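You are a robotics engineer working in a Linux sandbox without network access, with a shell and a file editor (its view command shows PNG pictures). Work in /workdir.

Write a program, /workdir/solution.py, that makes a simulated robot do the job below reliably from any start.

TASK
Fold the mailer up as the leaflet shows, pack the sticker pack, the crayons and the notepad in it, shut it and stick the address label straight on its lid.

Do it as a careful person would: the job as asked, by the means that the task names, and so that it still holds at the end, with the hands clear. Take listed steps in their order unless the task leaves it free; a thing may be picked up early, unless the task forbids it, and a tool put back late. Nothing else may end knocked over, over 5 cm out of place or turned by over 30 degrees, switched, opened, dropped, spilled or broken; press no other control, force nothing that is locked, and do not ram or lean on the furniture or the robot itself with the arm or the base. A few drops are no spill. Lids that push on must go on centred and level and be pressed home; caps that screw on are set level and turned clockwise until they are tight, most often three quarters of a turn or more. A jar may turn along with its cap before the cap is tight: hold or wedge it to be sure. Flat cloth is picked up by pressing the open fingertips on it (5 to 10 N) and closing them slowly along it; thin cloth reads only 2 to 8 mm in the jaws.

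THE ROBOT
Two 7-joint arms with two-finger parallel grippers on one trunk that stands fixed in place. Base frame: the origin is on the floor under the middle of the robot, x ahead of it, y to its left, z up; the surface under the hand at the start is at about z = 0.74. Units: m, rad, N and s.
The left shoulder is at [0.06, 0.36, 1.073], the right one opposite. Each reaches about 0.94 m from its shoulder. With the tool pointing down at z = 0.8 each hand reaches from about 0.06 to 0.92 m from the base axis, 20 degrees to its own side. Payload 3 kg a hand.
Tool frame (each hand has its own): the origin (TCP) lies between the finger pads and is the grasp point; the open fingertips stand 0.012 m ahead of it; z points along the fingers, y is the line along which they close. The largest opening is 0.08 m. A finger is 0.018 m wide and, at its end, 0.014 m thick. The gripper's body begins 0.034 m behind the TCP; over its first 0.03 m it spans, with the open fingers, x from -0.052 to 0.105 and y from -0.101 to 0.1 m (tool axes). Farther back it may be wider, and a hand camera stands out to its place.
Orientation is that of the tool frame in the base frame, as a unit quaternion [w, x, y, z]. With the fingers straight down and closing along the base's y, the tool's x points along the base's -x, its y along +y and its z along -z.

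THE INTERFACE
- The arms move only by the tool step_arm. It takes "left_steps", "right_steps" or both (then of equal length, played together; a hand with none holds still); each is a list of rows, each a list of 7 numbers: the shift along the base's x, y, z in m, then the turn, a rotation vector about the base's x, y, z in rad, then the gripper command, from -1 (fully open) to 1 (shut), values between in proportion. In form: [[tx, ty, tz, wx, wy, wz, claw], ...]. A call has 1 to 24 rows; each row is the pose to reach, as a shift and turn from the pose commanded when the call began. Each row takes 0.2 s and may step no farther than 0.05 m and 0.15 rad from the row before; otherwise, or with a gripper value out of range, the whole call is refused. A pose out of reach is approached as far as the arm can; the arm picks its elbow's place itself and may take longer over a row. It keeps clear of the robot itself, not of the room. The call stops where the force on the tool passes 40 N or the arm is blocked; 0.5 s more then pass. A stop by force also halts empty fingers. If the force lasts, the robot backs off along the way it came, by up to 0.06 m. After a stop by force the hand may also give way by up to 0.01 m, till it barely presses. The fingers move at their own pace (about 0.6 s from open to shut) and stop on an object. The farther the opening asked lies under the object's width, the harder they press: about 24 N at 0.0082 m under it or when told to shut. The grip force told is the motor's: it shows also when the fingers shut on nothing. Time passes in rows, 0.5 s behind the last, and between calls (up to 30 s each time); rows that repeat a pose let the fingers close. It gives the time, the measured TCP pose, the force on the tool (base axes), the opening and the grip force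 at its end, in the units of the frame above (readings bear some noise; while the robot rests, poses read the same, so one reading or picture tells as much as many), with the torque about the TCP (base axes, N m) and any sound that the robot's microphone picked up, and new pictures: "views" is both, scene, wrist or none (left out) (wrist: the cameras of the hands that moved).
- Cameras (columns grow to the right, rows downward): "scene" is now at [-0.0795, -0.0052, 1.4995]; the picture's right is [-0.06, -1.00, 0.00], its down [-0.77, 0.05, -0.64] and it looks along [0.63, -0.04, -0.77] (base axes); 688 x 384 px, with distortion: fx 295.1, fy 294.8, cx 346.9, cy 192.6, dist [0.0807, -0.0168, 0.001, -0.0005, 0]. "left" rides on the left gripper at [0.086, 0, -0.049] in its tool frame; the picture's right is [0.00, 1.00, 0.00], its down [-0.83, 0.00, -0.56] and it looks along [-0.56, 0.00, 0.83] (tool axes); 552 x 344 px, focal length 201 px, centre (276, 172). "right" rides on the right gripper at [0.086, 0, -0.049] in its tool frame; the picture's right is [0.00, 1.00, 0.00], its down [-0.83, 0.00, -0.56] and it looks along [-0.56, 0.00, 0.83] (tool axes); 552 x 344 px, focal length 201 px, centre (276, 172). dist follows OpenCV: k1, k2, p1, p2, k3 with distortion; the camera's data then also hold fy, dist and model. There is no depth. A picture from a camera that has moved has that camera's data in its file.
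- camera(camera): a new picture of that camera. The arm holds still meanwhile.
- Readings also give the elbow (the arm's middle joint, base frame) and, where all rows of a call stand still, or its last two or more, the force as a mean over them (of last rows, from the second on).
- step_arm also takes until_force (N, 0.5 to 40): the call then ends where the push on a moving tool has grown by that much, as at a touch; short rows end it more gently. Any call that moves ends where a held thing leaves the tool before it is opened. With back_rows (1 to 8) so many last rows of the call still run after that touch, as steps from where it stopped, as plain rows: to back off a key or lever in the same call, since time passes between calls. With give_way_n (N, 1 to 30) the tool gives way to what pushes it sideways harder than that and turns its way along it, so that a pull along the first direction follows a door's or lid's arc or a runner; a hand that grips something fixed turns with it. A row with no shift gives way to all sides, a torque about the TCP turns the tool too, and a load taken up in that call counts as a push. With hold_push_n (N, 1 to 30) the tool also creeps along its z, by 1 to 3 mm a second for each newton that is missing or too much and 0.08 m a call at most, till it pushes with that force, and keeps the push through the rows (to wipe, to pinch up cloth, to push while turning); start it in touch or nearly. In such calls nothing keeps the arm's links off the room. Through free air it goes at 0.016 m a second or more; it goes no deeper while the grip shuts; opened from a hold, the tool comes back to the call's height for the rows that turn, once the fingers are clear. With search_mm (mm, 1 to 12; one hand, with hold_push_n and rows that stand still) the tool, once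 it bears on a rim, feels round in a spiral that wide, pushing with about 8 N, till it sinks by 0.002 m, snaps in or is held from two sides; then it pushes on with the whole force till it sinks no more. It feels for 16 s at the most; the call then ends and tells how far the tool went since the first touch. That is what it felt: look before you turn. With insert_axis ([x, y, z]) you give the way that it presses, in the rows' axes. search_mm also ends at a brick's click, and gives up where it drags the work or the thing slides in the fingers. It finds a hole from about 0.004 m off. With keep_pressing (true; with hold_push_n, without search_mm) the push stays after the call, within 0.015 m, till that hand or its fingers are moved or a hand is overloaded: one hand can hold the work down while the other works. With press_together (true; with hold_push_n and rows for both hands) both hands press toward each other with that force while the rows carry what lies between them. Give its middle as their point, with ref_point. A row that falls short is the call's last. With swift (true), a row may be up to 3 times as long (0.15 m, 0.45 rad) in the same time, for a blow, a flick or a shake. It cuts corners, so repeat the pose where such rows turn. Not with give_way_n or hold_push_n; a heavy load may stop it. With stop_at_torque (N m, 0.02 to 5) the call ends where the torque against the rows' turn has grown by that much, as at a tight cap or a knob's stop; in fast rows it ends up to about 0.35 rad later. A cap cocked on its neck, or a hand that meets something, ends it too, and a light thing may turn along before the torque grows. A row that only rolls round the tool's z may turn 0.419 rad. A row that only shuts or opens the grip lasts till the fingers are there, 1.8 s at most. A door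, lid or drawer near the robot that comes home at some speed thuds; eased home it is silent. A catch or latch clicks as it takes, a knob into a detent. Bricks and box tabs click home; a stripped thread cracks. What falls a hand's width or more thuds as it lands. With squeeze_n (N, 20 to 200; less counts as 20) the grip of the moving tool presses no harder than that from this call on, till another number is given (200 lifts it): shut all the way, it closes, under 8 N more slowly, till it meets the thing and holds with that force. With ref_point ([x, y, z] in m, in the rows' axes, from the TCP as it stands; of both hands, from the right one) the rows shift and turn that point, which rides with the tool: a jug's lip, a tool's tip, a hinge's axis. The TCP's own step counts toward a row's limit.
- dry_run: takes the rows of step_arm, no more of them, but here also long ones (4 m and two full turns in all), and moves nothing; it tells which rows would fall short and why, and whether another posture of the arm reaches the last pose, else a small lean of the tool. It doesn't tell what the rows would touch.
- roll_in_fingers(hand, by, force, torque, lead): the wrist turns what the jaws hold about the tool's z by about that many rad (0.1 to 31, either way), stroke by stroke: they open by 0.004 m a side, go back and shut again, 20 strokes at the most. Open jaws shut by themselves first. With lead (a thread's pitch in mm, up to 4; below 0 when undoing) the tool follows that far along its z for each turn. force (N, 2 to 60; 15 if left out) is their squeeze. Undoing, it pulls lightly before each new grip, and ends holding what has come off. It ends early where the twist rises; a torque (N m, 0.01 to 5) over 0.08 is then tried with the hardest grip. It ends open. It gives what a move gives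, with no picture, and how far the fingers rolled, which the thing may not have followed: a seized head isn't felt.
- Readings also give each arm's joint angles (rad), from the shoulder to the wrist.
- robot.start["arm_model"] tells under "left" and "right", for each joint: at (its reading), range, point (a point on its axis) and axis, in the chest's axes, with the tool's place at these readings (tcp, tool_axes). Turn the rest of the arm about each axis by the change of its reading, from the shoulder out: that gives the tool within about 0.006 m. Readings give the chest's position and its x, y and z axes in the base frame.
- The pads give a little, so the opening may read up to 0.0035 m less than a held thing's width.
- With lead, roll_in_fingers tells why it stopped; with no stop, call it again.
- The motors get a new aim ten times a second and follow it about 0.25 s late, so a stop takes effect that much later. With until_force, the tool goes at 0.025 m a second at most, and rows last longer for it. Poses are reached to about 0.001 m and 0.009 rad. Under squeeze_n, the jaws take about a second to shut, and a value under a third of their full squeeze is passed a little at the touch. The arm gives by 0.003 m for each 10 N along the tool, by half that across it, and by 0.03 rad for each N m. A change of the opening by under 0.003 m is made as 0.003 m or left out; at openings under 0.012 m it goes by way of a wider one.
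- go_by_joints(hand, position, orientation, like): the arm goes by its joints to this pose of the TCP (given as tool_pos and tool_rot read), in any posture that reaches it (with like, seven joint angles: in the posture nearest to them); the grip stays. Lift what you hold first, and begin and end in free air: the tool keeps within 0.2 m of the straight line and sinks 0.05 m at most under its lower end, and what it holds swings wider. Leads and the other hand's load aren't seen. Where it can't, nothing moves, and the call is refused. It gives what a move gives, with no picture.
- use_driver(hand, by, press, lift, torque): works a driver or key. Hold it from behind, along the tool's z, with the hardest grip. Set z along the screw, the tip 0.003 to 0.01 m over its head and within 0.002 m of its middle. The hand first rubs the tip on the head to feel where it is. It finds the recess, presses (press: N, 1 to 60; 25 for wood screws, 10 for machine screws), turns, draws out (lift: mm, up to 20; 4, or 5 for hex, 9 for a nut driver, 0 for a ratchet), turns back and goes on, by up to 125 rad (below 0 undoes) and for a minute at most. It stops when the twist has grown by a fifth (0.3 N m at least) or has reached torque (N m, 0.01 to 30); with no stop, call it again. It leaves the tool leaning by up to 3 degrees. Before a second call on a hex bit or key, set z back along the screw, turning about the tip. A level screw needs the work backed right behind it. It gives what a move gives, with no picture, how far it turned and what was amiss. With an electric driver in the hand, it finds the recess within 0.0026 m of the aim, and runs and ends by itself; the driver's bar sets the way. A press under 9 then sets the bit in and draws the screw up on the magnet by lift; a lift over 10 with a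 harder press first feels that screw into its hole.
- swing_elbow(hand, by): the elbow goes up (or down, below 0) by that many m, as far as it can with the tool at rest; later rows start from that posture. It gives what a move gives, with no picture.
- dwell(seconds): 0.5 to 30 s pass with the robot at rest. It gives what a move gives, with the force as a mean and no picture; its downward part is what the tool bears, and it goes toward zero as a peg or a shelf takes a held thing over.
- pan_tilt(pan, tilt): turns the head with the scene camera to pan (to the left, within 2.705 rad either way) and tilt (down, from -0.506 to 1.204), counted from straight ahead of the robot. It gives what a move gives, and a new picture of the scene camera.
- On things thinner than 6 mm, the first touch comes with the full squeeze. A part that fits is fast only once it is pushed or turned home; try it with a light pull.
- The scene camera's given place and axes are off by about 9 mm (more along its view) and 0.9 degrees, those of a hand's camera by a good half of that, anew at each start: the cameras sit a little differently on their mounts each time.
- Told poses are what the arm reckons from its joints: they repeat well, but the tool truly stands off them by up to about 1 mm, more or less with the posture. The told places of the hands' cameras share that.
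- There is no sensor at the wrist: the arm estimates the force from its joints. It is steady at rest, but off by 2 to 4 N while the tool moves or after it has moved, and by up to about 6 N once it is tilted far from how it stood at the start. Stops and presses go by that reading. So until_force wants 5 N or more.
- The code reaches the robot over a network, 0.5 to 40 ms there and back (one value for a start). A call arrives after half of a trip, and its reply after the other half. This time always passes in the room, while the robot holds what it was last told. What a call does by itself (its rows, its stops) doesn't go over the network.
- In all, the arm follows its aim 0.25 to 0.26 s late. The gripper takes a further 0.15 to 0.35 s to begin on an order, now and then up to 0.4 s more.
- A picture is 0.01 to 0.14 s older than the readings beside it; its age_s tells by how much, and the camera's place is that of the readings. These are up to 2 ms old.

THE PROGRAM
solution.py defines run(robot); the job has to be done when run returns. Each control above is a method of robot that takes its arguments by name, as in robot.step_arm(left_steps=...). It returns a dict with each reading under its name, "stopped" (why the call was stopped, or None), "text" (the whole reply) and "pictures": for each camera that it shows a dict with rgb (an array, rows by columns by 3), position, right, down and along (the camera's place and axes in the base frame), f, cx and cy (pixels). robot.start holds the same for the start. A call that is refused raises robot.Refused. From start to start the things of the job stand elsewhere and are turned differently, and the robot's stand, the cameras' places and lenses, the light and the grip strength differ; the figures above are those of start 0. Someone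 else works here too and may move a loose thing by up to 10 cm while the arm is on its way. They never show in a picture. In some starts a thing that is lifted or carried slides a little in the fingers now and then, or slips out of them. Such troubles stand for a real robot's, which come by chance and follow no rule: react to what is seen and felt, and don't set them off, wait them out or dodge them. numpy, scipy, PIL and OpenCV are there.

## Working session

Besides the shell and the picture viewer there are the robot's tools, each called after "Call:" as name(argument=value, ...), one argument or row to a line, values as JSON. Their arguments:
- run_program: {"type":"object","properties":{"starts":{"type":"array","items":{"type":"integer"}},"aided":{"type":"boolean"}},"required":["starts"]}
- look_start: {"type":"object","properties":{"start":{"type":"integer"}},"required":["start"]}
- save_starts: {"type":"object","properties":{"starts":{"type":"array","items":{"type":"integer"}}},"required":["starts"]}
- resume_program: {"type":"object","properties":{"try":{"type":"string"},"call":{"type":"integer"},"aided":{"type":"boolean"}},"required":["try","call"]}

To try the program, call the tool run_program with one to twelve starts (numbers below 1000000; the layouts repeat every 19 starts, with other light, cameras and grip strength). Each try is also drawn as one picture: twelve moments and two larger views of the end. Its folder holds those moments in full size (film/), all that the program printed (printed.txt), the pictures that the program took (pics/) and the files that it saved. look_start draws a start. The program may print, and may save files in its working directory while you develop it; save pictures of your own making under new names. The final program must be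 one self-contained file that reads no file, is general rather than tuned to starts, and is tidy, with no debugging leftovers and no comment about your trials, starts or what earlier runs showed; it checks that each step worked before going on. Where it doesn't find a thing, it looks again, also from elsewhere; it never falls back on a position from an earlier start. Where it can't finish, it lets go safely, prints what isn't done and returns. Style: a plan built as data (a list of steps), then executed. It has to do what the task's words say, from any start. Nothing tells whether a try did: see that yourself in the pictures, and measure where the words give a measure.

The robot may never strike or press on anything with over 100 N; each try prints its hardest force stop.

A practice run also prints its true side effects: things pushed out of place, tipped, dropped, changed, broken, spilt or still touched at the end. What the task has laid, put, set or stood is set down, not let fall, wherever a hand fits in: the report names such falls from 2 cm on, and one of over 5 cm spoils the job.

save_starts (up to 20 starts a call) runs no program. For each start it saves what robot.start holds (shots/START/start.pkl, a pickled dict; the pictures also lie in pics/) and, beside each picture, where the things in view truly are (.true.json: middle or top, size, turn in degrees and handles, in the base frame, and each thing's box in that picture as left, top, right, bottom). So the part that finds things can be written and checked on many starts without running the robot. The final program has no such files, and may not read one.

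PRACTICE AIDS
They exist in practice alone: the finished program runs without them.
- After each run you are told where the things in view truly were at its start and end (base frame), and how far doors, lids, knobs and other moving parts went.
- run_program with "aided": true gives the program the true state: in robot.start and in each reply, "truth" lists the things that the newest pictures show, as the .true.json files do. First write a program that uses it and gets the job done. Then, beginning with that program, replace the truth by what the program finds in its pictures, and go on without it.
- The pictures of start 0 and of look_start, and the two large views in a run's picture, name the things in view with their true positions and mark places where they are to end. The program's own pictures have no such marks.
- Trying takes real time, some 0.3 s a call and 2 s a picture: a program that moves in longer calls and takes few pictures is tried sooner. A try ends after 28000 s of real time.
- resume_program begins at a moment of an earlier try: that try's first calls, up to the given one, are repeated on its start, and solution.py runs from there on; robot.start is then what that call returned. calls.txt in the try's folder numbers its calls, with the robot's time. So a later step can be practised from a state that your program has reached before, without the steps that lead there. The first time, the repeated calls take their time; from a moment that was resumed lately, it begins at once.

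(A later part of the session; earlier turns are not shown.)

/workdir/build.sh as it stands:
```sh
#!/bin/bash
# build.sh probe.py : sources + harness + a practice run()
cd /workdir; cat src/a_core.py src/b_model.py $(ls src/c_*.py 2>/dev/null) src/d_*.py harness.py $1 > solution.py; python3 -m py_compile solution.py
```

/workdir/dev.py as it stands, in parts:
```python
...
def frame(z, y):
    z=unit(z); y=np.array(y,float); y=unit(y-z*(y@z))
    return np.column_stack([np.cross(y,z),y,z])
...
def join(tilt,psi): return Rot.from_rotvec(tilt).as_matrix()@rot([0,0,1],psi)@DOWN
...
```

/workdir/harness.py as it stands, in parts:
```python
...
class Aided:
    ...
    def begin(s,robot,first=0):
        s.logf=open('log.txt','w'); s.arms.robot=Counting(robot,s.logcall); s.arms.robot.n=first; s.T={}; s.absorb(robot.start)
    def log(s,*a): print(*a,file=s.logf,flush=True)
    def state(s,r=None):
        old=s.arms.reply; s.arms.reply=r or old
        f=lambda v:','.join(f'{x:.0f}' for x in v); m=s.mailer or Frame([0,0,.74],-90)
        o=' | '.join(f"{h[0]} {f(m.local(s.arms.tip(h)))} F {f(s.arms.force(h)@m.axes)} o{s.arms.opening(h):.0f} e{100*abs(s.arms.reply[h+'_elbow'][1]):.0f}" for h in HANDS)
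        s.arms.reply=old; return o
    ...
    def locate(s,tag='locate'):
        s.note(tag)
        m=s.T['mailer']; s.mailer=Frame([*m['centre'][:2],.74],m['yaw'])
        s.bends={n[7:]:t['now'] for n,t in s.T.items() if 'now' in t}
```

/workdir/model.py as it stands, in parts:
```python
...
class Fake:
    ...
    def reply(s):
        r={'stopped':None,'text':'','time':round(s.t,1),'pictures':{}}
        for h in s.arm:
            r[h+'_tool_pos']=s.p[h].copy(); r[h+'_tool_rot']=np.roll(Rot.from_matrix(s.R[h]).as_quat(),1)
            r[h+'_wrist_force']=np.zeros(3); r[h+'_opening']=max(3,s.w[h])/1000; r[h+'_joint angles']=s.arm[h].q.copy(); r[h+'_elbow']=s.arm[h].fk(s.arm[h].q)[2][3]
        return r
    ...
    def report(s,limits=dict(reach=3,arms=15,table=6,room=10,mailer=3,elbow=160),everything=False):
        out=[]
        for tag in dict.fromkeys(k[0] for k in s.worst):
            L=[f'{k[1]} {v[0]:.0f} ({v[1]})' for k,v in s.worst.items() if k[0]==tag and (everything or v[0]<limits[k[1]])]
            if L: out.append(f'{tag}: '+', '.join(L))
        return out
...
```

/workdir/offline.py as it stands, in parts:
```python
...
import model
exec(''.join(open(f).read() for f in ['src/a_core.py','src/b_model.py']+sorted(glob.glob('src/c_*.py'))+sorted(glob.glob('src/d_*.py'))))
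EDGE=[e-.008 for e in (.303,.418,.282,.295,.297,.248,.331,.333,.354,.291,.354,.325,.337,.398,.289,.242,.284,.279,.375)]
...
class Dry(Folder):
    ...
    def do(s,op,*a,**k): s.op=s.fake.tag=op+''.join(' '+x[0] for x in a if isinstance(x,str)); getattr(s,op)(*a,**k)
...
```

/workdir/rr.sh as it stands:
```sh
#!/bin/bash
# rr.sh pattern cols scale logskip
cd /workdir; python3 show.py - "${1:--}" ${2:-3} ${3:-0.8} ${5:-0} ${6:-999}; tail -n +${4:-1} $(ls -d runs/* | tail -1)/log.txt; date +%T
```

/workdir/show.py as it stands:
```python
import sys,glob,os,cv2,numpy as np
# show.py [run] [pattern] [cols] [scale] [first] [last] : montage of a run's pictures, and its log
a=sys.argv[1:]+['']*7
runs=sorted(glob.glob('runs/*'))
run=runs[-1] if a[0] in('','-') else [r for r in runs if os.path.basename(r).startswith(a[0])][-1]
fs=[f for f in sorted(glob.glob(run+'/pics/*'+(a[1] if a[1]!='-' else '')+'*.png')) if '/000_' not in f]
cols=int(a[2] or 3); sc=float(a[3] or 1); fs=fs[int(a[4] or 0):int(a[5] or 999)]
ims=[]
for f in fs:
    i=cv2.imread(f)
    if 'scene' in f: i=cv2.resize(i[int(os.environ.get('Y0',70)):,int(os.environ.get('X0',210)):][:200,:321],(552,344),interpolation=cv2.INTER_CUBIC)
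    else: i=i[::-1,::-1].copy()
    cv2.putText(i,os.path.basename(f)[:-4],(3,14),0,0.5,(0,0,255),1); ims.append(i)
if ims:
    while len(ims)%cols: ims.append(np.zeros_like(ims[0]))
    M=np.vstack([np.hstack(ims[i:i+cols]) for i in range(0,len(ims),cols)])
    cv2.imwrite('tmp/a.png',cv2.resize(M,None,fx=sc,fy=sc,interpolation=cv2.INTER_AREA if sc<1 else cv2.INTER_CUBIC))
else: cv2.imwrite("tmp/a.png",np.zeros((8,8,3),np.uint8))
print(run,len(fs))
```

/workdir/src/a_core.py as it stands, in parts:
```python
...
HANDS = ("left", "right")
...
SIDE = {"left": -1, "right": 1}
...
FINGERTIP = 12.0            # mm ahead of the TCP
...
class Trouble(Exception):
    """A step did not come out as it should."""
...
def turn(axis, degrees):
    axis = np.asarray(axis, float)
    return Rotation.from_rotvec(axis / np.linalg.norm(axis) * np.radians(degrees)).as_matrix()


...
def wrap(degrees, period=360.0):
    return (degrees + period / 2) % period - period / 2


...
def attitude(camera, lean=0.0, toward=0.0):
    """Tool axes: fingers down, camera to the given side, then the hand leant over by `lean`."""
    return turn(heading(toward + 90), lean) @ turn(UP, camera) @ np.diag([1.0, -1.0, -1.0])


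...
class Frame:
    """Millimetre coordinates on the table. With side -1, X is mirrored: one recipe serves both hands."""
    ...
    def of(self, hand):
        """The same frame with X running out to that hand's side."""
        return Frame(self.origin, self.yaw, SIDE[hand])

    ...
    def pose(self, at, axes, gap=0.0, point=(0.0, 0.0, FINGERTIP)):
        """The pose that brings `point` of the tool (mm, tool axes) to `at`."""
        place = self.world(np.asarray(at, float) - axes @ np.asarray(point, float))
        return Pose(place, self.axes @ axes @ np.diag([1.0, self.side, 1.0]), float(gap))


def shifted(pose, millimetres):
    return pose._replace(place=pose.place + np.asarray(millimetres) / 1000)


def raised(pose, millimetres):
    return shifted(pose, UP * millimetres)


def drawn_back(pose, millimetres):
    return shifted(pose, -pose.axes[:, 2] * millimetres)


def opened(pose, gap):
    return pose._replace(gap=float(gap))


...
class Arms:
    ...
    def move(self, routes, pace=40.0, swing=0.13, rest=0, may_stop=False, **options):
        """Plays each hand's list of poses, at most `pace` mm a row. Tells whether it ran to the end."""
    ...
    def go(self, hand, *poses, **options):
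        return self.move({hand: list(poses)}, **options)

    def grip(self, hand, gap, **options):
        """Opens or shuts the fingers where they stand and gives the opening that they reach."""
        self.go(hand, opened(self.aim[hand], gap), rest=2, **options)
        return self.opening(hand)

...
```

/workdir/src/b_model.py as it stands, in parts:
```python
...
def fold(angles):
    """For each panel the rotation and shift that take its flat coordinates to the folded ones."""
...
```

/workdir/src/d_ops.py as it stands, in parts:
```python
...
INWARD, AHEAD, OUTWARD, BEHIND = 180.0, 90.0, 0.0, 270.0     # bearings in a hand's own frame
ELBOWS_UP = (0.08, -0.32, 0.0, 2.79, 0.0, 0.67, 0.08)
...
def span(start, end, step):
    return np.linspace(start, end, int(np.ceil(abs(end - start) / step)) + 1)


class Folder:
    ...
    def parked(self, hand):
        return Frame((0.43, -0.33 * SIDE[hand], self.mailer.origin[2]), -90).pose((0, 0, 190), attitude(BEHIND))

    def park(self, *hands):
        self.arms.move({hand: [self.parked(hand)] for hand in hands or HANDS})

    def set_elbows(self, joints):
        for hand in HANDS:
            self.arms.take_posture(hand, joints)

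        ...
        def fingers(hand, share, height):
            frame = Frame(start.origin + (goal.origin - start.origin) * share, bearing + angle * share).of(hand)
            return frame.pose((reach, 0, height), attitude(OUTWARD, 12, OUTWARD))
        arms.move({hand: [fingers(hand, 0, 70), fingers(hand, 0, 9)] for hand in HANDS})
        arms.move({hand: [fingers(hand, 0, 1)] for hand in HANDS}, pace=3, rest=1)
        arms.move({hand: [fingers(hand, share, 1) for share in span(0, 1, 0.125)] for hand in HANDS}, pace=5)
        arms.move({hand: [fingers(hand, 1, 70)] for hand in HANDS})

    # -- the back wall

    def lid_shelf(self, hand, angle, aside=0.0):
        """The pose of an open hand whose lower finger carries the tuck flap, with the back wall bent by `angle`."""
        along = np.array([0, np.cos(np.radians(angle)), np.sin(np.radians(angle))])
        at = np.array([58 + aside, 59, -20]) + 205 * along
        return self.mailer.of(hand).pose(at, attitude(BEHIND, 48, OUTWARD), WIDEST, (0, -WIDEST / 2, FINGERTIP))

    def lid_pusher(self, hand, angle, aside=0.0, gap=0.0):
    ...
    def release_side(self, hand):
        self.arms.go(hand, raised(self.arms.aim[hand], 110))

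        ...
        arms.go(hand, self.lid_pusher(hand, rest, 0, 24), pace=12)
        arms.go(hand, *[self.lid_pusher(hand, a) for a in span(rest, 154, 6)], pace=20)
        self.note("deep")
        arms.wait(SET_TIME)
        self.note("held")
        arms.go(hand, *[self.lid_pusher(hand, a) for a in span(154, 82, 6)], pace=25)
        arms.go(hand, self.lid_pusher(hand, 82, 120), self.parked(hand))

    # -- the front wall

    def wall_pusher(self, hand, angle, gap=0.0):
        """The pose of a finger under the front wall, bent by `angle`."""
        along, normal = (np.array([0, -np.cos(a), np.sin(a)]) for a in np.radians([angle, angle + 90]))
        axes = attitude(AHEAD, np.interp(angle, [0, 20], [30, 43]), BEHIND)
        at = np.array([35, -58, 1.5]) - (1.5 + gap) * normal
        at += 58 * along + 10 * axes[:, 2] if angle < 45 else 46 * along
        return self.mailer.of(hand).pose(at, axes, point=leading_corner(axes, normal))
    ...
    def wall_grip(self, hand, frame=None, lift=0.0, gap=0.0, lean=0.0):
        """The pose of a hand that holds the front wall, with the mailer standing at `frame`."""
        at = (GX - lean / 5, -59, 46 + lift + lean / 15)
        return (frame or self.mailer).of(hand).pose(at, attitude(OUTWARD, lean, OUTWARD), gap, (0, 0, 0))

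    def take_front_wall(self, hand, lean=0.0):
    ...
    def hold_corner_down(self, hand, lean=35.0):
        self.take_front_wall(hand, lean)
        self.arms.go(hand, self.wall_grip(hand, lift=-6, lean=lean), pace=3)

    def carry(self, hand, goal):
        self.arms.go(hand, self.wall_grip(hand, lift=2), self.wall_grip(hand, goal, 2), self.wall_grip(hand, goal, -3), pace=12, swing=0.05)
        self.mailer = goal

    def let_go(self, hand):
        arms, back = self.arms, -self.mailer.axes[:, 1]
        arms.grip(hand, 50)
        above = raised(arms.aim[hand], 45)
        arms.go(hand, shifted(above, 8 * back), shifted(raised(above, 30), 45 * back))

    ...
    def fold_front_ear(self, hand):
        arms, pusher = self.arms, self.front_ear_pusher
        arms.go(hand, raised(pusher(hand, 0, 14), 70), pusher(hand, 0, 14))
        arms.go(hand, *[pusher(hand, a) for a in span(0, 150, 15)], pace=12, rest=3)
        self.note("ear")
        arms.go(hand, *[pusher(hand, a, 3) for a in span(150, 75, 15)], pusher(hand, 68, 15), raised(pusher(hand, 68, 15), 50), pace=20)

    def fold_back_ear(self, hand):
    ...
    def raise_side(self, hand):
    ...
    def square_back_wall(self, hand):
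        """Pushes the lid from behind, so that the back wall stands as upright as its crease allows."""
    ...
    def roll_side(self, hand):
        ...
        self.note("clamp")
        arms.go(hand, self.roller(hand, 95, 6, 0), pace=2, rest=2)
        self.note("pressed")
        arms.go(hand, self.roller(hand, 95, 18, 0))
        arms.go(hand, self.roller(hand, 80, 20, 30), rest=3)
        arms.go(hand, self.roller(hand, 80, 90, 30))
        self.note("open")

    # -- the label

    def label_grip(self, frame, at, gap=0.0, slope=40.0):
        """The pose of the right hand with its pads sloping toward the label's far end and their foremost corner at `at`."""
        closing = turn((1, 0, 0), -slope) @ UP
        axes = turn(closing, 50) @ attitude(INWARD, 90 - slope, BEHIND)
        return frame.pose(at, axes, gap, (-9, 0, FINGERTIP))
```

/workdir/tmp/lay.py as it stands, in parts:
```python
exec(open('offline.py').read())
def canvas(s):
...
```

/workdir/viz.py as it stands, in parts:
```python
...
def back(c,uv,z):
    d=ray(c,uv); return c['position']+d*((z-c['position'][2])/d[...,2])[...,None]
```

```bash
cd /workdir && cat > tmp/p.py <<'E'
class J(Aided,Folder):
    def note(s,tag,cams=None):
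        Aided.note(s,tag,cams or (s.cams if tag not in('up','ear','squared') else ('scene',)))
def run(robot):
    j=J(robot); j.begin(robot,182); a=j.arms; j.quiet=True
    j.mailer=Frame([.471,-.101,.74],-91); j.cams=('scene',)
    a.aim['right']=opened(a.aim['right'],70)
    j.release_side('right'); j.park('left')
    j.locate()
    j.take_front_wall('right'); a.go('right',j.wall_grip('right',lift=-3))
    j.cams=('left',)
    j.raise_side('left'); j.square_back_wall('left'); j.roll_side('left')
    j.park('left'); j.cams=('scene',)
    j.carry('right',Frame([.47,0,.74],-90)); j.note('carried'); j.let_go('right'); j.park(); j.set_elbows(ELBOWS_UP)
    j.locate()
    j.hold_corner_down('left'); j.note('held'); j.joints=('right',)
    j.fold_back_ear('right'); j.note('back ear'); j.fold_front_ear('right'); j.note('ears'); j.joints=()
    j.let_go('left'); j.park(); j.set_elbows(ELBOWS_UP); j.locate()
    j.take_front_wall('left'); a.go('left',j.wall_grip('left',lift=-3)); j.cams=('right',)
    j.raise_side('right'); j.roll_side('right'); j.park('right'); j.let_go('left'); j.park(); j.set_elbows(ELBOWS_UP)
    j.cams=('scene','left','right'); j.locate('END')
E
./build.sh tmp/p.py
```

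```text
(no output)
```

Call:
resume_program(
  try="043_start0",
  call=182,
  aided=true,
)

```text
start 0: the program ran to its end; ended at 479 s after 128 calls; force stops 0; side effects: none; picture: runs/049_start0/film.png
truly, at the start (base frame, m): mailer middle [0.471, -0.109, 0.741], turned -103.0 degrees; sticker pack middle [0.639, 0.254, 0.752], turned -17.0 degrees; mailer inside top [0.475, -0.11, 0.743], turned -103.0 degrees; crayons middle [0.662, 0.329, 0.753], turned -15.0 degrees; notepad middle [0.616, 0.176, 0.752], turned -18.0 degrees; address label middle [0.531, -0.439, 0.815], turned -89.0 degrees; order tray middle [0.64, 0.255, 0.745], turned -17.0 degrees; mailer left inner wall middle [0.516, 0.078, 0.741], turned to 0.0 degrees (shut 90.0, open 0.0); mailer right wall top middle [0.434, -0.264, 0.741], turned to 0.0 degrees (shut 90.0, open 0.0); mailer right outer wall middle [0.441, -0.233, 0.741], turned to -0.0 degrees (shut 90.0, open 0.0); mailer right back ear middle [0.527, -0.247, 0.741], turned to 0.0 degrees (shut 90.0, open 0.0); mailer right inner wall middle [0.426, -0.295, 0.741], turned to 0.0 degrees (shut 90.0, open 0.0); mailer left wall top middle [0.508, 0.047, 0.741], turned to 0.0 degrees (shut 90.0, open 0.0); mailer right front ear middle [0.358, -0.206, 0.741], turned to -0.0 degrees (shut 90.0, open 0.0); mailer right lid wing middle [0.616, -0.255, 0.741], turned to 0.0 degrees (shut 90.0, open 0.0); label feeder middle [0.572, -0.438, 0.777], turned -89.0 degrees
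truly, at the end (base frame, m): mailer middle [0.471, 0.003, 0.741], turned -89.0 degrees; sticker pack middle [0.64, 0.252, 0.752], turned -17.0 degrees; mailer inside top [0.475, 0.003, 0.743], turned -89.0 degrees; crayons middle [0.662, 0.328, 0.753], turned -15.0 degrees; notepad middle [0.613, 0.167, 0.752], turned -19.0 degrees; address label middle [0.531, -0.439, 0.815], turned -89.0 degrees; label feeder middle [0.572, -0.438, 0.777], turned -89.0 degrees; mailer left lid wing middle [0.522, 0.112, 0.858], turned to -0.1 degrees (shut 90.0, open 0.0); mailer right lid wing middle [0.525, -0.104, 0.858], turned to 1.4 degrees (shut 90.0, open 0.0); mailer left wall top middle [0.469, 0.098, 0.8], turned to 84.2 degrees (shut 90.0, open 0.0); mailer right wall top middle [0.473, -0.092, 0.8], turned to 83.3 degrees (shut 90.0, open 0.0); mailer left outer wall middle [0.469, 0.102, 0.771], turned to 89.5 degrees (shut 90.0, open 0.0); mailer right outer wall middle [0.473, -0.095, 0.771], turned to 89.5 degrees (shut 90.0, open 0.0); mailer left inner wall middle [0.469, 0.095, 0.772], turned to 95.1 degrees (shut 90.0, open 0.0); mailer right inner wall middle [0.472, -0.088, 0.772], turned to 95.9 degrees (shut 90.0, open 0.0); order tray middle [0.64, 0.253, 0.745], turned -17.0 degrees
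truly, parts that move: mailer left inner wall turns from 90 (shut) to 0 (open) degrees: 0 at the start, 0 to 109.4 on the way, 95.1 at the end; mailer right wall top turns from 90 (shut) to 0 (open) degrees: 0 at the start, -0.4 to 98.9 on the way, 83.3 at the end; mailer right outer wall turns from 90 (shut) to 0 (open) degrees: -0 at the start, -0 to 90.4 on the way, 89.5 at the end; mailer right back ear turns from 90 (shut) to 0 (open) degrees: 0 at the start, -1 to 159.6 on the way, 89.5 at the end; mailer right inner wall turns from 90 (shut) to 0 (open) degrees: 0 at the start, 0 to 106.8 on the way, 95.9 at the end; mailer left wall top turns from 90 (shut) to 0 (open) degrees: 0 at the start, 0 to 96 on the way, 84.2 at the end; mailer right front ear turns from 90 (shut) to 0 (open) degrees: -0 at the start, -0.9 to 150.8 on the way, 89.5 at the end; mailer right lid wing turns from 90 (shut) to 0 (open) degrees: 0 at the start, 0 to 1.5 on the way, 1.4 at the end
```

```bash
cd /workdir && ./rr.sh - 6 0.46
```

```text
runs/049_start0 27
  #187 locate: [mailer [0 0 1] yaw 0 tilt 0] L=9 FW=78 BW=72 | l -430,-48,190 F -1,1,-1 o0 e43 | r 188,-1,108 F 1,0,-0 o70 e34 emax 0.45
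  #198 up: bw~72 bw~73 [mailer [ 1 -1  1] yaw 0 tilt 0] LIW=4 LWT=4 LOW=84 FW=90 LBE=88 L=9 | l -77,-9,94 F -2,-1,-0 o60 e19 | r 80,-59,29 F 2,1,8 o3 e29 emax 0.43
  #200 rest: bw~72 [mailer [ 0 -2  2] yaw 1 tilt 0] LFE=85 LOW=40 FW=90 LBE=88 | l -132,-29,78 F -1,0,-3 o79 e22 | r 80,-60,29 F 2,2,7 o3 e29 emax 0.22
  #204 squared: bw~93 bw~93 [mailer [-2 -5  3] yaw 2 tilt 1] FW=90 L=12 | l -67,26,187 F -3,4,1 o0 e25 | r 80,-61,29 F 1,-3,6 o3 e29 emax 0.25
  #207 left: [mailer [ 0 -2  1] yaw 1 tilt 0] FW=90 BW=85 L=10 | l -176,102,185 F 1,-0,-0 o0 e27 | r 79,-60,28 F 2,-0,8 o3 e29 emax 0.27
  #212 roll: [mailer [ 1 -2  1] yaw 0 tilt 0] LOW=90 LIW=48 LWT=96 LFE=90 FW=90 BW=85 | l -94,-6,21 F -1,-0,3 o65 e16 | r 80,-60,28 F 4,-1,8 o3 e29 emax 0.28
  #214 clamp: [mailer [ 0 -2  1] yaw 0 tilt 0] LIW=109 LOW=90 LWT=71 LFE=90 FW=90 BW=85 | l -95,-5,23 F 1,1,8 o9 e16 | r 79,-60,28 F -0,0,4 o3 e29 emax 0.16
215 t=358 l -95,-4,17 F -5,-5,25 o9 e16 | r 79,-60,28 F 1,1,4 o3 e29  heard: click, click
  #216 pressed: [mailer [ 0 -2  1] yaw 0 tilt 0] LOW=90 LIW=96 LWT=84 LFE=90 FW=90 BW=87 | l -95,-4,17 F -5,-5,25 o9 e16 | r 79,-60,28 F 1,1,4 o3 e29 emax 0.16
  #220 open: bw~87 [mailer [ 0 -3  2] yaw 1 tilt 0] LWT=84 LIW=96 LOW=90 FW=90 LFE=90 L=7 | l -95,-6,91 F -0,1,-0 o30 e19 | r 79,-60,28 F 2,0,6 o3 e29 emax 0.19
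  #224 carried: [mailer [ 0 -3  2] yaw 1 tilt 0] FW=90 BW=88 L=7 LFE=90 | l -330,-40,190 F -1,-0,0 o0 e43 | r 80,-60,28 F 2,-0,4 o3 e25 emax 0.46
  #234 locate: bw~87 [mailer [ 0 -3  1] yaw 1 tilt 0] LWT=84 LOW=90 | l -330,-40,190 F 0,-1,0 o0 e36 | r 331,-40,190 F -0,0,-1 o0 e36 emax 0.43
  #242 held: [mailer [-3  0  2] yaw 0 tilt 0] LFE=90 LIW=95 LWT=84 LOW=90 FW=90 BW=88 L=7 | l -66,-59,38 F -2,-4,14 o3 e24 | r 330,-43,190 F -0,0,-0 o0 e36 emax 0.37
      243 step_arm 390.3 [ 0.2 -0.2 -0.1  2.7  0.1  0.6 -0.4] 1 y-0.36
      244 step_arm 391.4 [ 0.3 -0.1 -0.1  2.7  0.4  0.6 -0.9] 1 y-0.35
      245 step_arm 392.5 [ 0.3  0.1 -0.1  2.6  0.6  0.6 -1.4] -0 y-0.34
      246 step_arm 393.6 [ 0.3  0.2 -0.1  2.5  0.8  0.6 -1.9] -1 y-0.33
      247 step_arm 395.4 [ 0.2  0.5  0.1  2.3  1.   0.6 -2.4] 3 y-0.30
      248 step_arm 397.4 [ 0.3  0.4  0.2  2.4  1.5  0.4 -2.3] 5 y-0.29
      249 step_arm 398.9 [ 0.3  0.4  0.2  2.4  1.8  0.2 -2.2] 6 y-0.28
      250 step_arm 400.0 [ 0.4  0.5  0.2  2.3  2.2  0.1 -2.2] 5 y-0.26
      251 step_arm 401.5 [ 0.6  0.5  0.1  2.1  2.6  0.  -2. ] 3 y-0.22
      252 step_arm 403.4 [ 0.6  0.6  0.1  2.   2.5 -0.2 -1.9] 4 y-0.21
252 t=403 l -66,-57,38 F -2,-1,13 o3 e24 | r 41,40,27 F -5,-4,4 o5 e21  the right forearm leant on something, up to 16 N
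  #253 ear: [mailer [-5  4  1] yaw 1 tilt 0] RBE=160 LFE=90 BW=84 LIW=95 LWT=84 LOW=90 FW=90 L=4 | l -66,-57,38 F -2,-1,13 o3 e24 | r 41,40,27 F -5,-4,4 o5 e21 emax 0.24
      254 step_arm 406.2 [ 0.6  0.3  0.   2.4  2.1  0.2 -1.9] 1 y-0.26
254 t=406 l -66,-57,38 F -2,-0,12 o3 e24 | r 122,2,72 F -1,0,-0 o30 e26  the right forearm leant on something, up to 10 N
  #255 back ear: bw~87 [mailer [-4  3  2] yaw 1 tilt 0] LFE=90 LIW=95 LWT=84 LOW=90 FW=90 RBE=84 | l -66,-57,38 F -2,-0,12 o3 e24 | r 122,2,72 F -1,0,-0 o30 e26 emax 0.24
      256 step_arm 408.2 [ 0.6  0.3  0.1  2.7  0.9  0.  -0.8] 2 y-0.26
      257 step_arm 412.7 [ 0.9  0.4 -0.2  2.5  0.7  0.2 -0.2] -4 y-0.21
  #258 ear: bw~87 [mailer [-4  3  2] yaw 0 tilt 0] RFE=151 LFE=90 LIW=95 LWT=84 LOW=90 RBE=84 FW=90 | l -66,-57,38 F -1,-1,12 o3 e24 | r 70,-24,36 F 1,1,1 o0 e21 emax 0.24
      259 step_arm 415.3 [ 0.8  0.2 -0.2  2.7  0.5  0.2 -0.3] -2 y-0.28
  #260 ears: bw~87 [mailer [-4  3  2] yaw 0 tilt 0] LFE=90 LIW=95 LWT=84 LOW=90 FW=90 RFE=79 RBE=84 | l -66,-57,38 F -2,-1,12 o3 e24 | r 142,-29,84 F 0,-0,1 o0 e28 emax 0.24
  #270 locate: [mailer [-4  2  1] yaw 0 tilt 0] LWT=84 LOW=90 LFE=90 RFE=79 | l -331,-31,190 F -0,-0,0 o0 e36 | r 330,-42,190 F 2,1,0 o0 e36 emax 0.37
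  #283 up: [mailer [1 4 2] yaw 1 tilt 0] RIW=3 LFE=90 RWT=4 LIW=95 LWT=84 LOW=90 ROW=86 RFE=89 FW=89 | l -80,-58,34 F -2,-1,7 o3 e26 | r 77,-10,94 F 2,0,-0 o60 e27 emax 0.36
  #285 rest: bw~87 [mailer [1 2 2] yaw 0 tilt 0] LFE=90 LIW=95 LWT=84 LOW=90 RFE=85 ROW=41 FW=89 LBE=90 | l -80,-58,34 F -1,-1,6 o3 e26 | r 132,-29,78 F -2,-1,2 o79 e30 emax 0.26
  #290 roll: bw~87 [mailer [0 3 2] yaw 0 tilt 0] ROW=90 RIW=44 RFE=90 RWT=99 LFE=90 RBE=90 LIW=95 LWT=84 LOW=90 FW=90 | l -80,-58,34 F -3,-1,6 o3 e26 | r 94,-6,20 F 0,0,3 o65 e23 emax 0.26
  #292 clamp: bw~87 [mailer [1 2 1] yaw 0 tilt 0] RIW=107 ROW=90 RFE=90 RWT=73 LFE=90 RBE=90 LIW=95 LWT=84 LOW=90 FW=90 | l -80,-58,34 F -2,-1,6 o3 e26 | r 96,-6,22 F 2,-1,5 o9 e23 emax 0.26
293 t=464 l -80,-58,34 F -2,0,4 o3 e26 | r 96,-5,17 F 7,-4,26 o9 e23  heard: click, click
  #294 pressed: bw~89 [mailer [1 2 1] yaw 0 tilt 0] ROW=90 RIW=97 RFE=90 RWT=84 LFE=90 RBE=90 LIW=95 LWT=84 LOW=90 FW=90 | l -80,-58,34 F -2,0,4 o3 e26 | r 96,-5,17 F 7,-4,26 o9 e23 emax 0.26
  #298 open: [mailer [1 2 2] yaw 0 tilt 0] LFE=90 RWT=83 LIW=95 LWT=84 LOW=90 RIW=96 ROW=90 RFE=90 FW=90 | l -80,-58,34 F -2,-0,5 o3 e26 | r 95,-6,90 F -0,2,-2 o30 e26 emax 0.26
  #310 END: bw~91 [mailer [1 2 1] yaw 0 tilt 0] LWT=84 RWT=83 LOW=90 LFE=90 ROW=90 RFE=90 LIW=95 LBE=90 RIW=96 | l -327,-33,190 F -2,-2,-0 o0 e36 | r 334,-45,190 F 1,1,0 o0 e36 emax 0.36
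14:25:18
```

View /workdir/tmp/a.png

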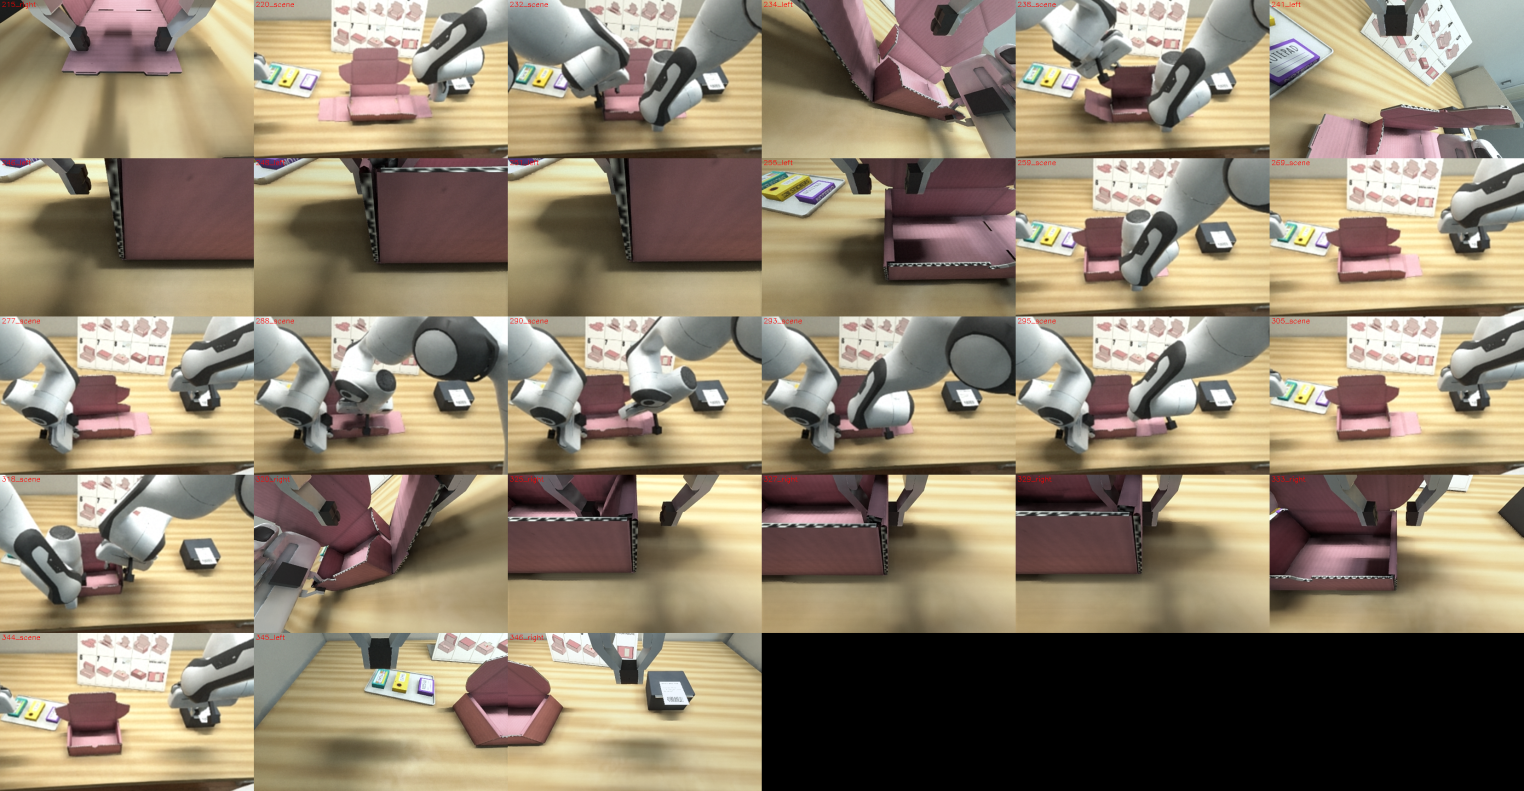

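```bash
cd /workdir && python3 - <<'E'
s=open('src/d_ops.py').read()
i=s.index("    # -- the label")
s=s[:i]+'''    # -- packing

    def item_grip(self, frame, at, gap):
        return frame.pose(at, attitude(BEHIND, 10, BEHIND), gap)

    def pick_item(self, item, width):
        """`item` is the frame of the thing's top, with Y along it."""
        arms, gap = self.arms, width + 14
        arms.go("left", self.item_grip(item, (0, 0, 50), gap))
        arms.go("left", self.item_grip(item, (0, 0, -9), gap), pace=12)
        if abs(arms.grip("left", width - 10) - width) > 5:
            raise Trouble("the thing is not between the fingers")
        arms.go("left", raised(arms.aim["left"], 85), pace=20)

    def lay_item(self, x, height, width):
        arms = self.arms
        def at(*point, gap=width - 10):
            return self.item_grip(self.mailer, point, gap)
        arms.go("left", at(-250, -45, 95), at(x, -30, 95), at(x, -4, 80))
        self.note("over")
        arms.go("left", at(x, 0, 62), at(x, 2, height), pace=8)
        arms.grip("left", width + 8)
        arms.go("left", at(x, -5, 70, gap=width + 8), at(x, -45, 110, gap=width + 8))
        self.note("laid")
        arms.go("left", at(-250, -45, 110, gap=width + 14))

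    # -- shutting

    def on_panel(self, name, point, bends):
        """Where a point of the flat blank lies in the formed box with these further bends, and its panel's axes."""
        axes, shift = fold({"back wall": 90, **bends})[name]
        return axes @ np.array(point, float) + shift, axes

    def wing_pusher(self, hand, lid, wing, twist, gap):
        """The pose of a hand astride a lid wing, with its rear finger on the wing's back."""
        at = self.on_panel("right lid wing", (107, 195, 0), {"lid": lid, "right lid wing": wing})[0]
        axes = turn((1, 0, 0), min(lid, 10)) @ attitude(-twist, 50, -twist)
        return self.mailer.of(hand).pose(at, axes, gap, (-9, -gap / 2, FINGERTIP))

    def tuck_wings(self):
        arms, lid = self.arms, self.bends["lid"]
        def both(*stations, **options):
            arms.move({hand: [self.wing_pusher(hand, *station) for station in stations] for hand in HANDS}, **options)
        astride = {hand: shifted(self.wing_pusher(hand, lid, 0, 0, 50), 23 * self.mailer.axes[:, 1]) for hand in HANDS}
        arms.move({hand: [drawn_back(astride[hand], 90), astride[hand]] for hand in HANDS})
        self.note("astride")
        both((lid, 0, 0, 5), pace=6, rest=2)
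        both(*[(10, wing, wing + 4, 5) for wing in span(0, 50, 10)], pace=8)
        self.note("turned")
        both((12, 58, 50, 22), (12, 70, 40, 34), (12, 85, 28, 44), (12, 103, 15, 46), pace=5)
        self.note("squeezed")
        both(*[(angle, 103, 15, 46) for angle in span(12, 36, 6)], pace=5)
        self.note("entering")
        both(*[(angle, 103, 15, 46) for angle in span(36, 58, 6)], pace=5)
        self.note("in")
        away = {hand: shifted(arms.aim[hand], 45 * self.mailer.of(hand).axes[:, 0]) for hand in HANDS}
        arms.move({hand: [away[hand], raised(away[hand], 70)] for hand in HANDS}, pace=20)

'''+s[i:]
open('src/d_ops.py','w').write(s)
s=open('model.py').read()
s=s.replace("r[h+'_opening']=max(3,s.w[h])/1000","r[h+'_opening']=max(3,s.w[h]+(10 if s.w[h] in(40,36) else 0))/1000")
open('model.py','w').write(s)
E
cat > tmp/t.py <<'E'
exec(open('offline.py').read())
FORMED={'front wall':90,'back wall':90,'lid':8,**{f'{h} {n}':90 for h in HANDS for n in ('front ear','back ear','outer wall','wall top','inner wall')}}
def item(t): return Frame([*t['centre'][:2],t['centre'][2]+t['size'][2]/2],wrap(t['yaw'],180)-90)
for y in (0,-.1,-.2):
    d=Dry(0); d.mailer=Frame([.47,y,.74],-90); d.bends=dict(FORMED)
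    d.do('park'); d.do('set_elbows',ELBOWS_UP); d.fake.worst={}
    for n,x,z,w in (('sticker pack',-40,18,50),('crayons',40,18,46),('notepad',-40,29,50)):
        d.do('pick_item',item(d.T[n]),w); d.do('lay_item',x,z,w)
    d.do('park'); d.hide=('left lid wing','right lid wing')
    d.do('tuck_wings')
    print(y); print('\n'.join(d.fake.report(dict(reach=8,arms=45,table=6,room=10,mailer=8,elbow=160))))
print(d.T['sticker pack'],d.T['notepad'],d.T['crayons'])
E
python3 tmp/t.py
```

```text
0
pick_item: room -11 (l finger/tray), mailer -9 (l bar/m tuck flap)
lay_item: mailer -1 (l slab/m left lid wing)
lay_item>over: mailer -1 (l slab/m left wall top)
tuck_wings>astride: reach 0 (l j5), arms -92 (fore/fore)
tuck_wings>turned: reach 1 (l j5), arms -99 (fore/fore)
-0.1
pick_item: room -11 (l finger/tray)
lay_item: arms 8 (slab/slab)
lay_item>over: arms -7 (slab/slab), mailer -1 (l slab/m left wall top)
lay_item>laid: arms 18 (slab/slab)
tuck_wings>astride: reach -97 (l j1), elbow 142 ()
tuck_wings>turned: reach -95 (l j1)
tuck_wings>squeezed: reach -26 (l j6)
tuck_wings>entering: reach -39 (l j6)
tuck_wings>in: reach -44 (l j6), elbow 144 ()
-0.2
pick_item: room -11 (l finger/tray)
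lay_item: arms -62 (l6/slab)
lay_item>over: arms -62 (l6/slab), mailer -1 (l slab/m left wall top)
lay_item>laid: arms -28 (l7/slab)
tuck_wings: room -1 (r cam/feeder)
tuck_wings>astride: reach 0 (l j5), room -0 (r cam/feeder)
tuck_wings>turned: reach 5 (l j5)
{'name': 'sticker pack', 'centre': [0.639, 0.254, 0.752], 'size': [0.1, 0.05, 0.017], 'yaw': -17.0, 'tilt': 0, 'foot_top_z': [0.744, 0.761], 'box': [240, 121, 289, 189]} {'name': 'notepad', 'centre': [0.616, 0.176, 0.752], 'size': [0.076, 0.05, 0.016], 'yaw': -18.0, 'tilt': 0, 'foot_top_z': [0.744, 0.76], 'box': [188, 113, 232, 172]} {'name': 'crayons', 'centre': [0.662, 0.329, 0.753], 'size': [0.098, 0.046, 0.018], 'yaw': -15.0, 'tilt': 0, 'foot_top_z': [0.744, 0.762], 'box': [288, 137, 339, 199]}
```

```bash
cd /workdir && python3 - <<'E'
s=open('src/d_ops.py').read()
s=s.replace('''        return Frame((0.43, -0.33 * SIDE[hand], self.mailer.origin[2]), -90).pose((0, 0, 190), attitude(BEHIND))''',
'''        _, middle, table = self.mailer.origin
        y = min(middle - 0.33, -0.33) if hand == "right" else np.clip(middle + 0.33, 0.3, 0.4)
        return Frame((0.43, y, table), -90).pose((0, 0, 190), attitude(BEHIND))''')
s=s.replace("def wing_pusher(self, hand, lid, wing, twist, gap):","def wing_pusher(self, hand, lid, wing, twist, lean, gap):")
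s=s.replace("turn((1, 0, 0), min(lid, 10)) @ attitude(-twist, 50, -twist)","attitude(-twist, lean, -twist)")
s=s.replace("(107, 195, 0)","(107, 197, 0)")
s=s.replace("self.wing_pusher(hand, lid, 0, 0, 50), 23","self.wing_pusher(hand, lid, 0, 0, 22, 50), 23")
s=s.replace("both((lid, 0, 0, 5), pace=6, rest=2)","both((4, 0, 0, 22, 6), pace=6, rest=2)")
s=s.replace("both(*[(10, wing, wing + 4, 5) for","both(*[(4, wing, wing + 6, 20, 6) for")
s=s.replace("both((12, 58, 50, 22), (12, 70, 40, 34), (12, 85, 28, 44), (12, 103, 15, 46), pace=5)","both((8, 58, 50, 20, 22), (10, 70, 36, 22, 34), (12, 85, 20, 27, 44), (12, 103, 6, 33, 46), pace=5)")
s=s.replace("both(*[(angle, 103, 15, 46) for angle in span(12, 36, 6)], pace=5)","both(*[(angle, 103, 6, 33 + (angle - 12) / 3, 46) for angle in span(12, 36, 6)], pace=5)")
s=s.replace("both(*[(angle, 103, 15, 46) for angle in span(36, 58, 6)], pace=5)","both(*[(angle, 103, 6, 41, 46) for angle in span(36, 58, 6)], pace=5)")
s=s.replace("[drawn_back(astride[hand], 90), astride[hand]]","[shifted(raised(astride[hand], 40), 90 * self.mailer.of(hand).axes[:, 0]), astride[hand]]")
open('src/d_ops.py','w').write(s)
E
cat > tmp/t.py <<'E'
exec(open('offline.py').read())
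FORMED={'front wall':90,'back wall':90,'lid':8,**{f'{h} {n}':90 for h in HANDS for n in ('front ear','back ear','outer wall','wall top','inner wall')}}
def item(t): return Frame([*t['centre'][:2],t['centre'][2]+t['size'][2]/2],wrap(t['yaw'],180)-90)
for x,y in ((.47,0),(.43,0),(.5,0),(.47,-.1),(.47,-.2)):
    d=Dry(0); d.mailer=Frame([x,y,.74],-90); d.bends=dict(FORMED)
    d.do('park'); d.do('set_elbows',ELBOWS_UP); d.fake.worst={}
    d.hide=('left lid wing','right lid wing')
    wp=d.wing_pusher
    def note(tag,cams=None):
        d.fake.tag=tag; print('   ',tag,*[np.round(d.fake.arm[h].q,1) for h in HANDS])
        if tag=='squeezed': d.bends['lid']=24
        if tag=='entering': d.bends['lid']=47
    d.note=note
    print(x,y); d.do('tuck_wings')
    print('\n'.join(d.fake.report(dict(reach=8,arms=45,table=6,room=10,mailer=8,elbow=160))))
E
python3 tmp/t.py
```

```text
0.47 0
    astride [ 0.5  0.2 -0.1  2.4  0.8  0.5 -1.8] [ 0.5  0.2 -0.1  2.4  0.8  0.5 -1.8]
    turned [ 0.9  0.2 -0.3  2.6  0.5  0.1 -0.5] [ 0.9  0.2 -0.3  2.6  0.5  0.1 -0.5]
    squeezed [ 0.4  0.1  0.1  2.5  1.3  0.5 -2.1] [ 0.4  0.1  0.1  2.5  1.3  0.5 -2.1]
    entering [ 0.4  0.2  0.1  2.5  1.6  0.5 -2.5] [ 0.4  0.2  0.1  2.5  1.6  0.5 -2.5]
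    in [ 0.4  0.2  0.1  2.6  1.8  0.5 -2.6] [ 0.4  0.2  0.1  2.6  1.8  0.5 -2.6]
astride: arms 29 (slab/slab), mailer -1 (l box/m tuck flap)
turned: arms 25 (bar/bar), mailer -0 (l box/m tuck flap)
squeezed: mailer 0 (r box/m tuck flap)
entering: mailer 6 (l box/m tuck flap)
0.43 0
    astride [ 0.7  0.1 -0.1  2.5  0.8  0.5 -1.8] [ 0.7  0.1 -0.1  2.5  0.8  0.5 -1.8]
    turned [ 1.   0.1 -0.3  2.7  0.4  0.  -0.3] [ 1.   0.1 -0.3  2.7  0.4  0.  -0.3]
    squeezed [ 0.6  0.1  0.   2.6  1.4  0.4 -2.2] [ 0.6  0.1  0.   2.6  1.4  0.4 -2.2]
    entering [ 0.6  0.1  0.   2.6  1.7  0.5 -2.5] [ 0.6  0.1  0.   2.6  1.7  0.5 -2.5]
    in [ 0.6  0.2  0.   2.6  1.9  0.5 -2.6] [ 0.6  0.2  0.   2.6  1.9  0.5 -2.6]
astride: arms 29 (slab/slab), mailer -1 (l box/m tuck flap)
turned: arms 20 (bar/bar), mailer -0 (r box/m tuck flap)
squeezed: mailer 0 (r box/m tuck flap)
entering: mailer 6 (l box/m tuck flap)
0.5 0
    astride [ 0.5  0.2 -0.   2.3  0.7  0.5 -1.8] [ 0.5  0.2 -0.   2.3  0.7  0.5 -1.8]
    turned [ 0.9  0.2 -0.3  2.5  0.5  0.1 -0.5] [ 0.9  0.2 -0.3  2.5  0.5  0.1 -0.5]
    squeezed [ 0.3  0.2  0.2  2.4  1.2  0.5 -2.1] [ 0.3  0.2  0.2  2.4  1.2  0.5 -2.1]
    entering [ 0.3  0.2  0.2  2.5  1.6  0.5 -2.4] [ 0.3  0.2  0.2  2.5  1.5  0.5 -2.4]
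    in [ 0.3  0.3  0.2  2.5  1.7  0.5 -2.5] [ 0.3  0.3  0.2  2.5  1.7  0.5 -2.5]
astride: arms 29 (slab/slab), mailer -1 (l box/m tuck flap)
turned: arms 27 (slab/slab), mailer -0 (r box/m tuck flap)
squeezed: mailer 0 (r box/m tuck flap)
entering: mailer 6 (l box/m tuck flap)
0.47 -0.1
    astride [ 0.5  0.3  0.1  2.3  0.7  0.5 -1.6] [ 0.5  0.1 -0.2  2.5  0.8  0.6 -2. ]
    turned [ 1.1  0.3 -0.4  2.4  0.4  0.1 -0.2] [ 0.6  0.1 -0.2  2.7  0.8  0.1 -0.9]
    squeezed [ 0.2  0.3  0.5  2.4  1.2  0.3 -1.9] [ 0.5  0.1 -0.2  2.6  1.2  0.6 -2.2]
    entering [ 0.1  0.4  0.7  2.4  1.7  0.3 -2.4] [ 0.5  0.1 -0.2  2.7  1.5  0.7 -2.5]
    in [ 0.1  0.4  0.6  2.3  1.8  0.3 -2.6] [ 0.5  0.2 -0.2  2.7  1.6  0.7 -2.6]
astride: arms 29 (slab/slab), mailer -1 (l box/m tuck flap)
turned: arms 27 (slab/slab), mailer -0 (l box/m tuck flap)
squeezed: mailer 0 (r box/m tuck flap)
entering: mailer 6 (l box/m tuck flap)
0.47 -0.2
    astride [ 0.6  0.4  0.2  2.1  0.5  0.4 -1.3] [ 0.3  0.1 -0.3  2.5  0.7  0.7 -2.1]
    turned [ 1.2  0.4 -0.4  2.2  0.3  0.2  0. ] [ 0.4  0.  -0.2  2.7  0.9  0.2 -1.3]
    squeezed [ 0.2  0.5  0.7  2.2  0.7  0.1 -1.4] [ 0.3  0.  -0.3  2.6  1.   0.7 -2.3]
    entering [-0.1  0.8  1.   2.3  0.7 -0.2 -1.6] [ 0.3  0.1 -0.3  2.7  1.2  0.8 -2.6]
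    in [-0.1  0.9  1.   2.3  0.7 -0.3 -1.6] [ 0.3  0.1 -0.3  2.7  1.3  0.8 -2.7]
astride: arms 29 (slab/slab), mailer -1 (l box/m tuck flap)
turned: arms 27 (slab/slab), mailer -0 (l box/m tuck flap)
squeezed: mailer 0 (r box/m tuck flap)
entering: mailer 6 (l box/m tuck flap)
```

```bash
cd /workdir && python3 - <<'E'
s=open('src/d_ops.py').read()
s=s.replace("self.wing_pusher(hand, lid, 0, 0, 22, 50), 23","self.wing_pusher(hand, lid, 0, 0, 27, 50), 23")
s=s.replace("both((4, 0, 0, 22, 6), pace=6, rest=2)","both((4, 0, 0, 27, 6), pace=6, rest=2)")
s=s.replace("both(*[(4, wing, wing + 6, 20, 6) for wing in span(0, 50, 10)]","both(*[(4, wing, wing + 6, 27, 6) for wing in span(0, 46, 10)]")
s=s.replace("both((8, 58, 50, 20, 22), (10, 70, 36, 22, 34), (12, 85, 20, 27, 44), (12, 103, 6, 33, 46), pace=5)","both((8, 56, 46, 28, 22), (10, 70, 32, 31, 34), (12, 85, 18, 35, 44), (12, 103, 6, 40, 46), pace=5)")
s=s.replace("6, 33 + (angle - 12) / 3, 46)","6, 41, 46)")
open('src/d_ops.py','w').write(s)
E
python3 tmp/t.py | grep -v '^    [aesi]'
cat > tmp/p.py <<'E'
class J(Aided,Folder): pass
def item(t): return Frame([*t['centre'][:2],t['centre'][2]+t['size'][2]/2],wrap(t['yaw'],180)-90)
def run(robot):
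    j=J(robot); j.begin(robot,310); a=j.arms; j.quiet=True
    j.mailer=Frame([.471,.003,.74],-89); j.cams=('scene','left'); j.locate(); j.cams=('left',)
    for n,x,z,w in (('sticker pack',-40,18,50),('crayons',40,18,46),('notepad',-40,29,50)):
        j.watch=(n,)
        j.pick_item(item(j.T[n]),w); j.log(j.state()); j.lay_item(x,z,w)
    j.park(); j.set_elbows(ELBOWS_UP); j.watch=('sticker pack','crayons','notepad'); j.cams=('scene','left'); j.locate('PACKED'); j.watch=(); j.bends['lid']=7
    j.cams=('left','scene'); j.tuck_wings(); j.cams=('scene','left','right'); j.note('out'); j.park(); j.note('END')
E
./build.sh tmp/p.py
```

```text
0.47 0
    turned [ 0.7  0.2 -0.   2.5  1.4 -0.  -1.4] [ 0.7  0.2 -0.   2.5  1.4 -0.  -1.4]
astride: arms 10 (bar/bar), mailer 0 (r box/m tuck flap)
turned: arms 13 (bar/bar), mailer 6 (l box/m tuck flap)
squeezed: mailer 8 (r box/m tuck flap)
entering: mailer 6 (r box/m tuck flap)
0.43 0
    turned [ 0.8  0.1 -0.1  2.5  1.7 -0.  -1.6] [ 0.8  0.1 -0.1  2.5  1.7 -0.  -1.6]
astride: arms 14 (bar/bar), mailer 0 (r box/m tuck flap)
turned: arms 19 (bar/bar), mailer 6 (r box/m tuck flap)
squeezed: mailer 8 (r box/m tuck flap)
entering: mailer 6 (r box/m tuck flap)
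0.5 0
    turned [ 0.7  0.2 -0.   2.4  1.2  0.  -1.2] [ 0.7  0.2 -0.   2.4  1.2  0.  -1.2]
astride: arms 12 (bar/bar), mailer 0 (l box/m tuck flap)
turned: arms 14 (bar/bar), mailer 6 (l box/m tuck flap)
squeezed: mailer 8 (r box/m tuck flap)
entering: mailer 6 (r box/m tuck flap)
0.47 -0.1
    turned [ 1.   0.3 -0.2  2.4  0.9 -0.  -0.7] [ 0.6  0.1 -0.1  2.6  1.5  0.1 -1.7]
astride: mailer 0 (r box/m tuck flap)
turned: mailer 6 (l box/m tuck flap)
squeezed: mailer 8 (r box/m tuck flap)
entering: mailer 6 (r box/m tuck flap)
0.47 -0.2
    turned [ 1.3  0.5 -0.4  2.2  0.6  0.1 -0.3] [ 0.4  0.  -0.2  2.7  1.4  0.2 -1.8]
astride: mailer 0 (r box/m tuck flap)
turned: mailer 6 (l box/m tuck flap)
squeezed: mailer 8 (r box/m tuck flap)
entering: mailer 6 (l box/m tuck flap)
```

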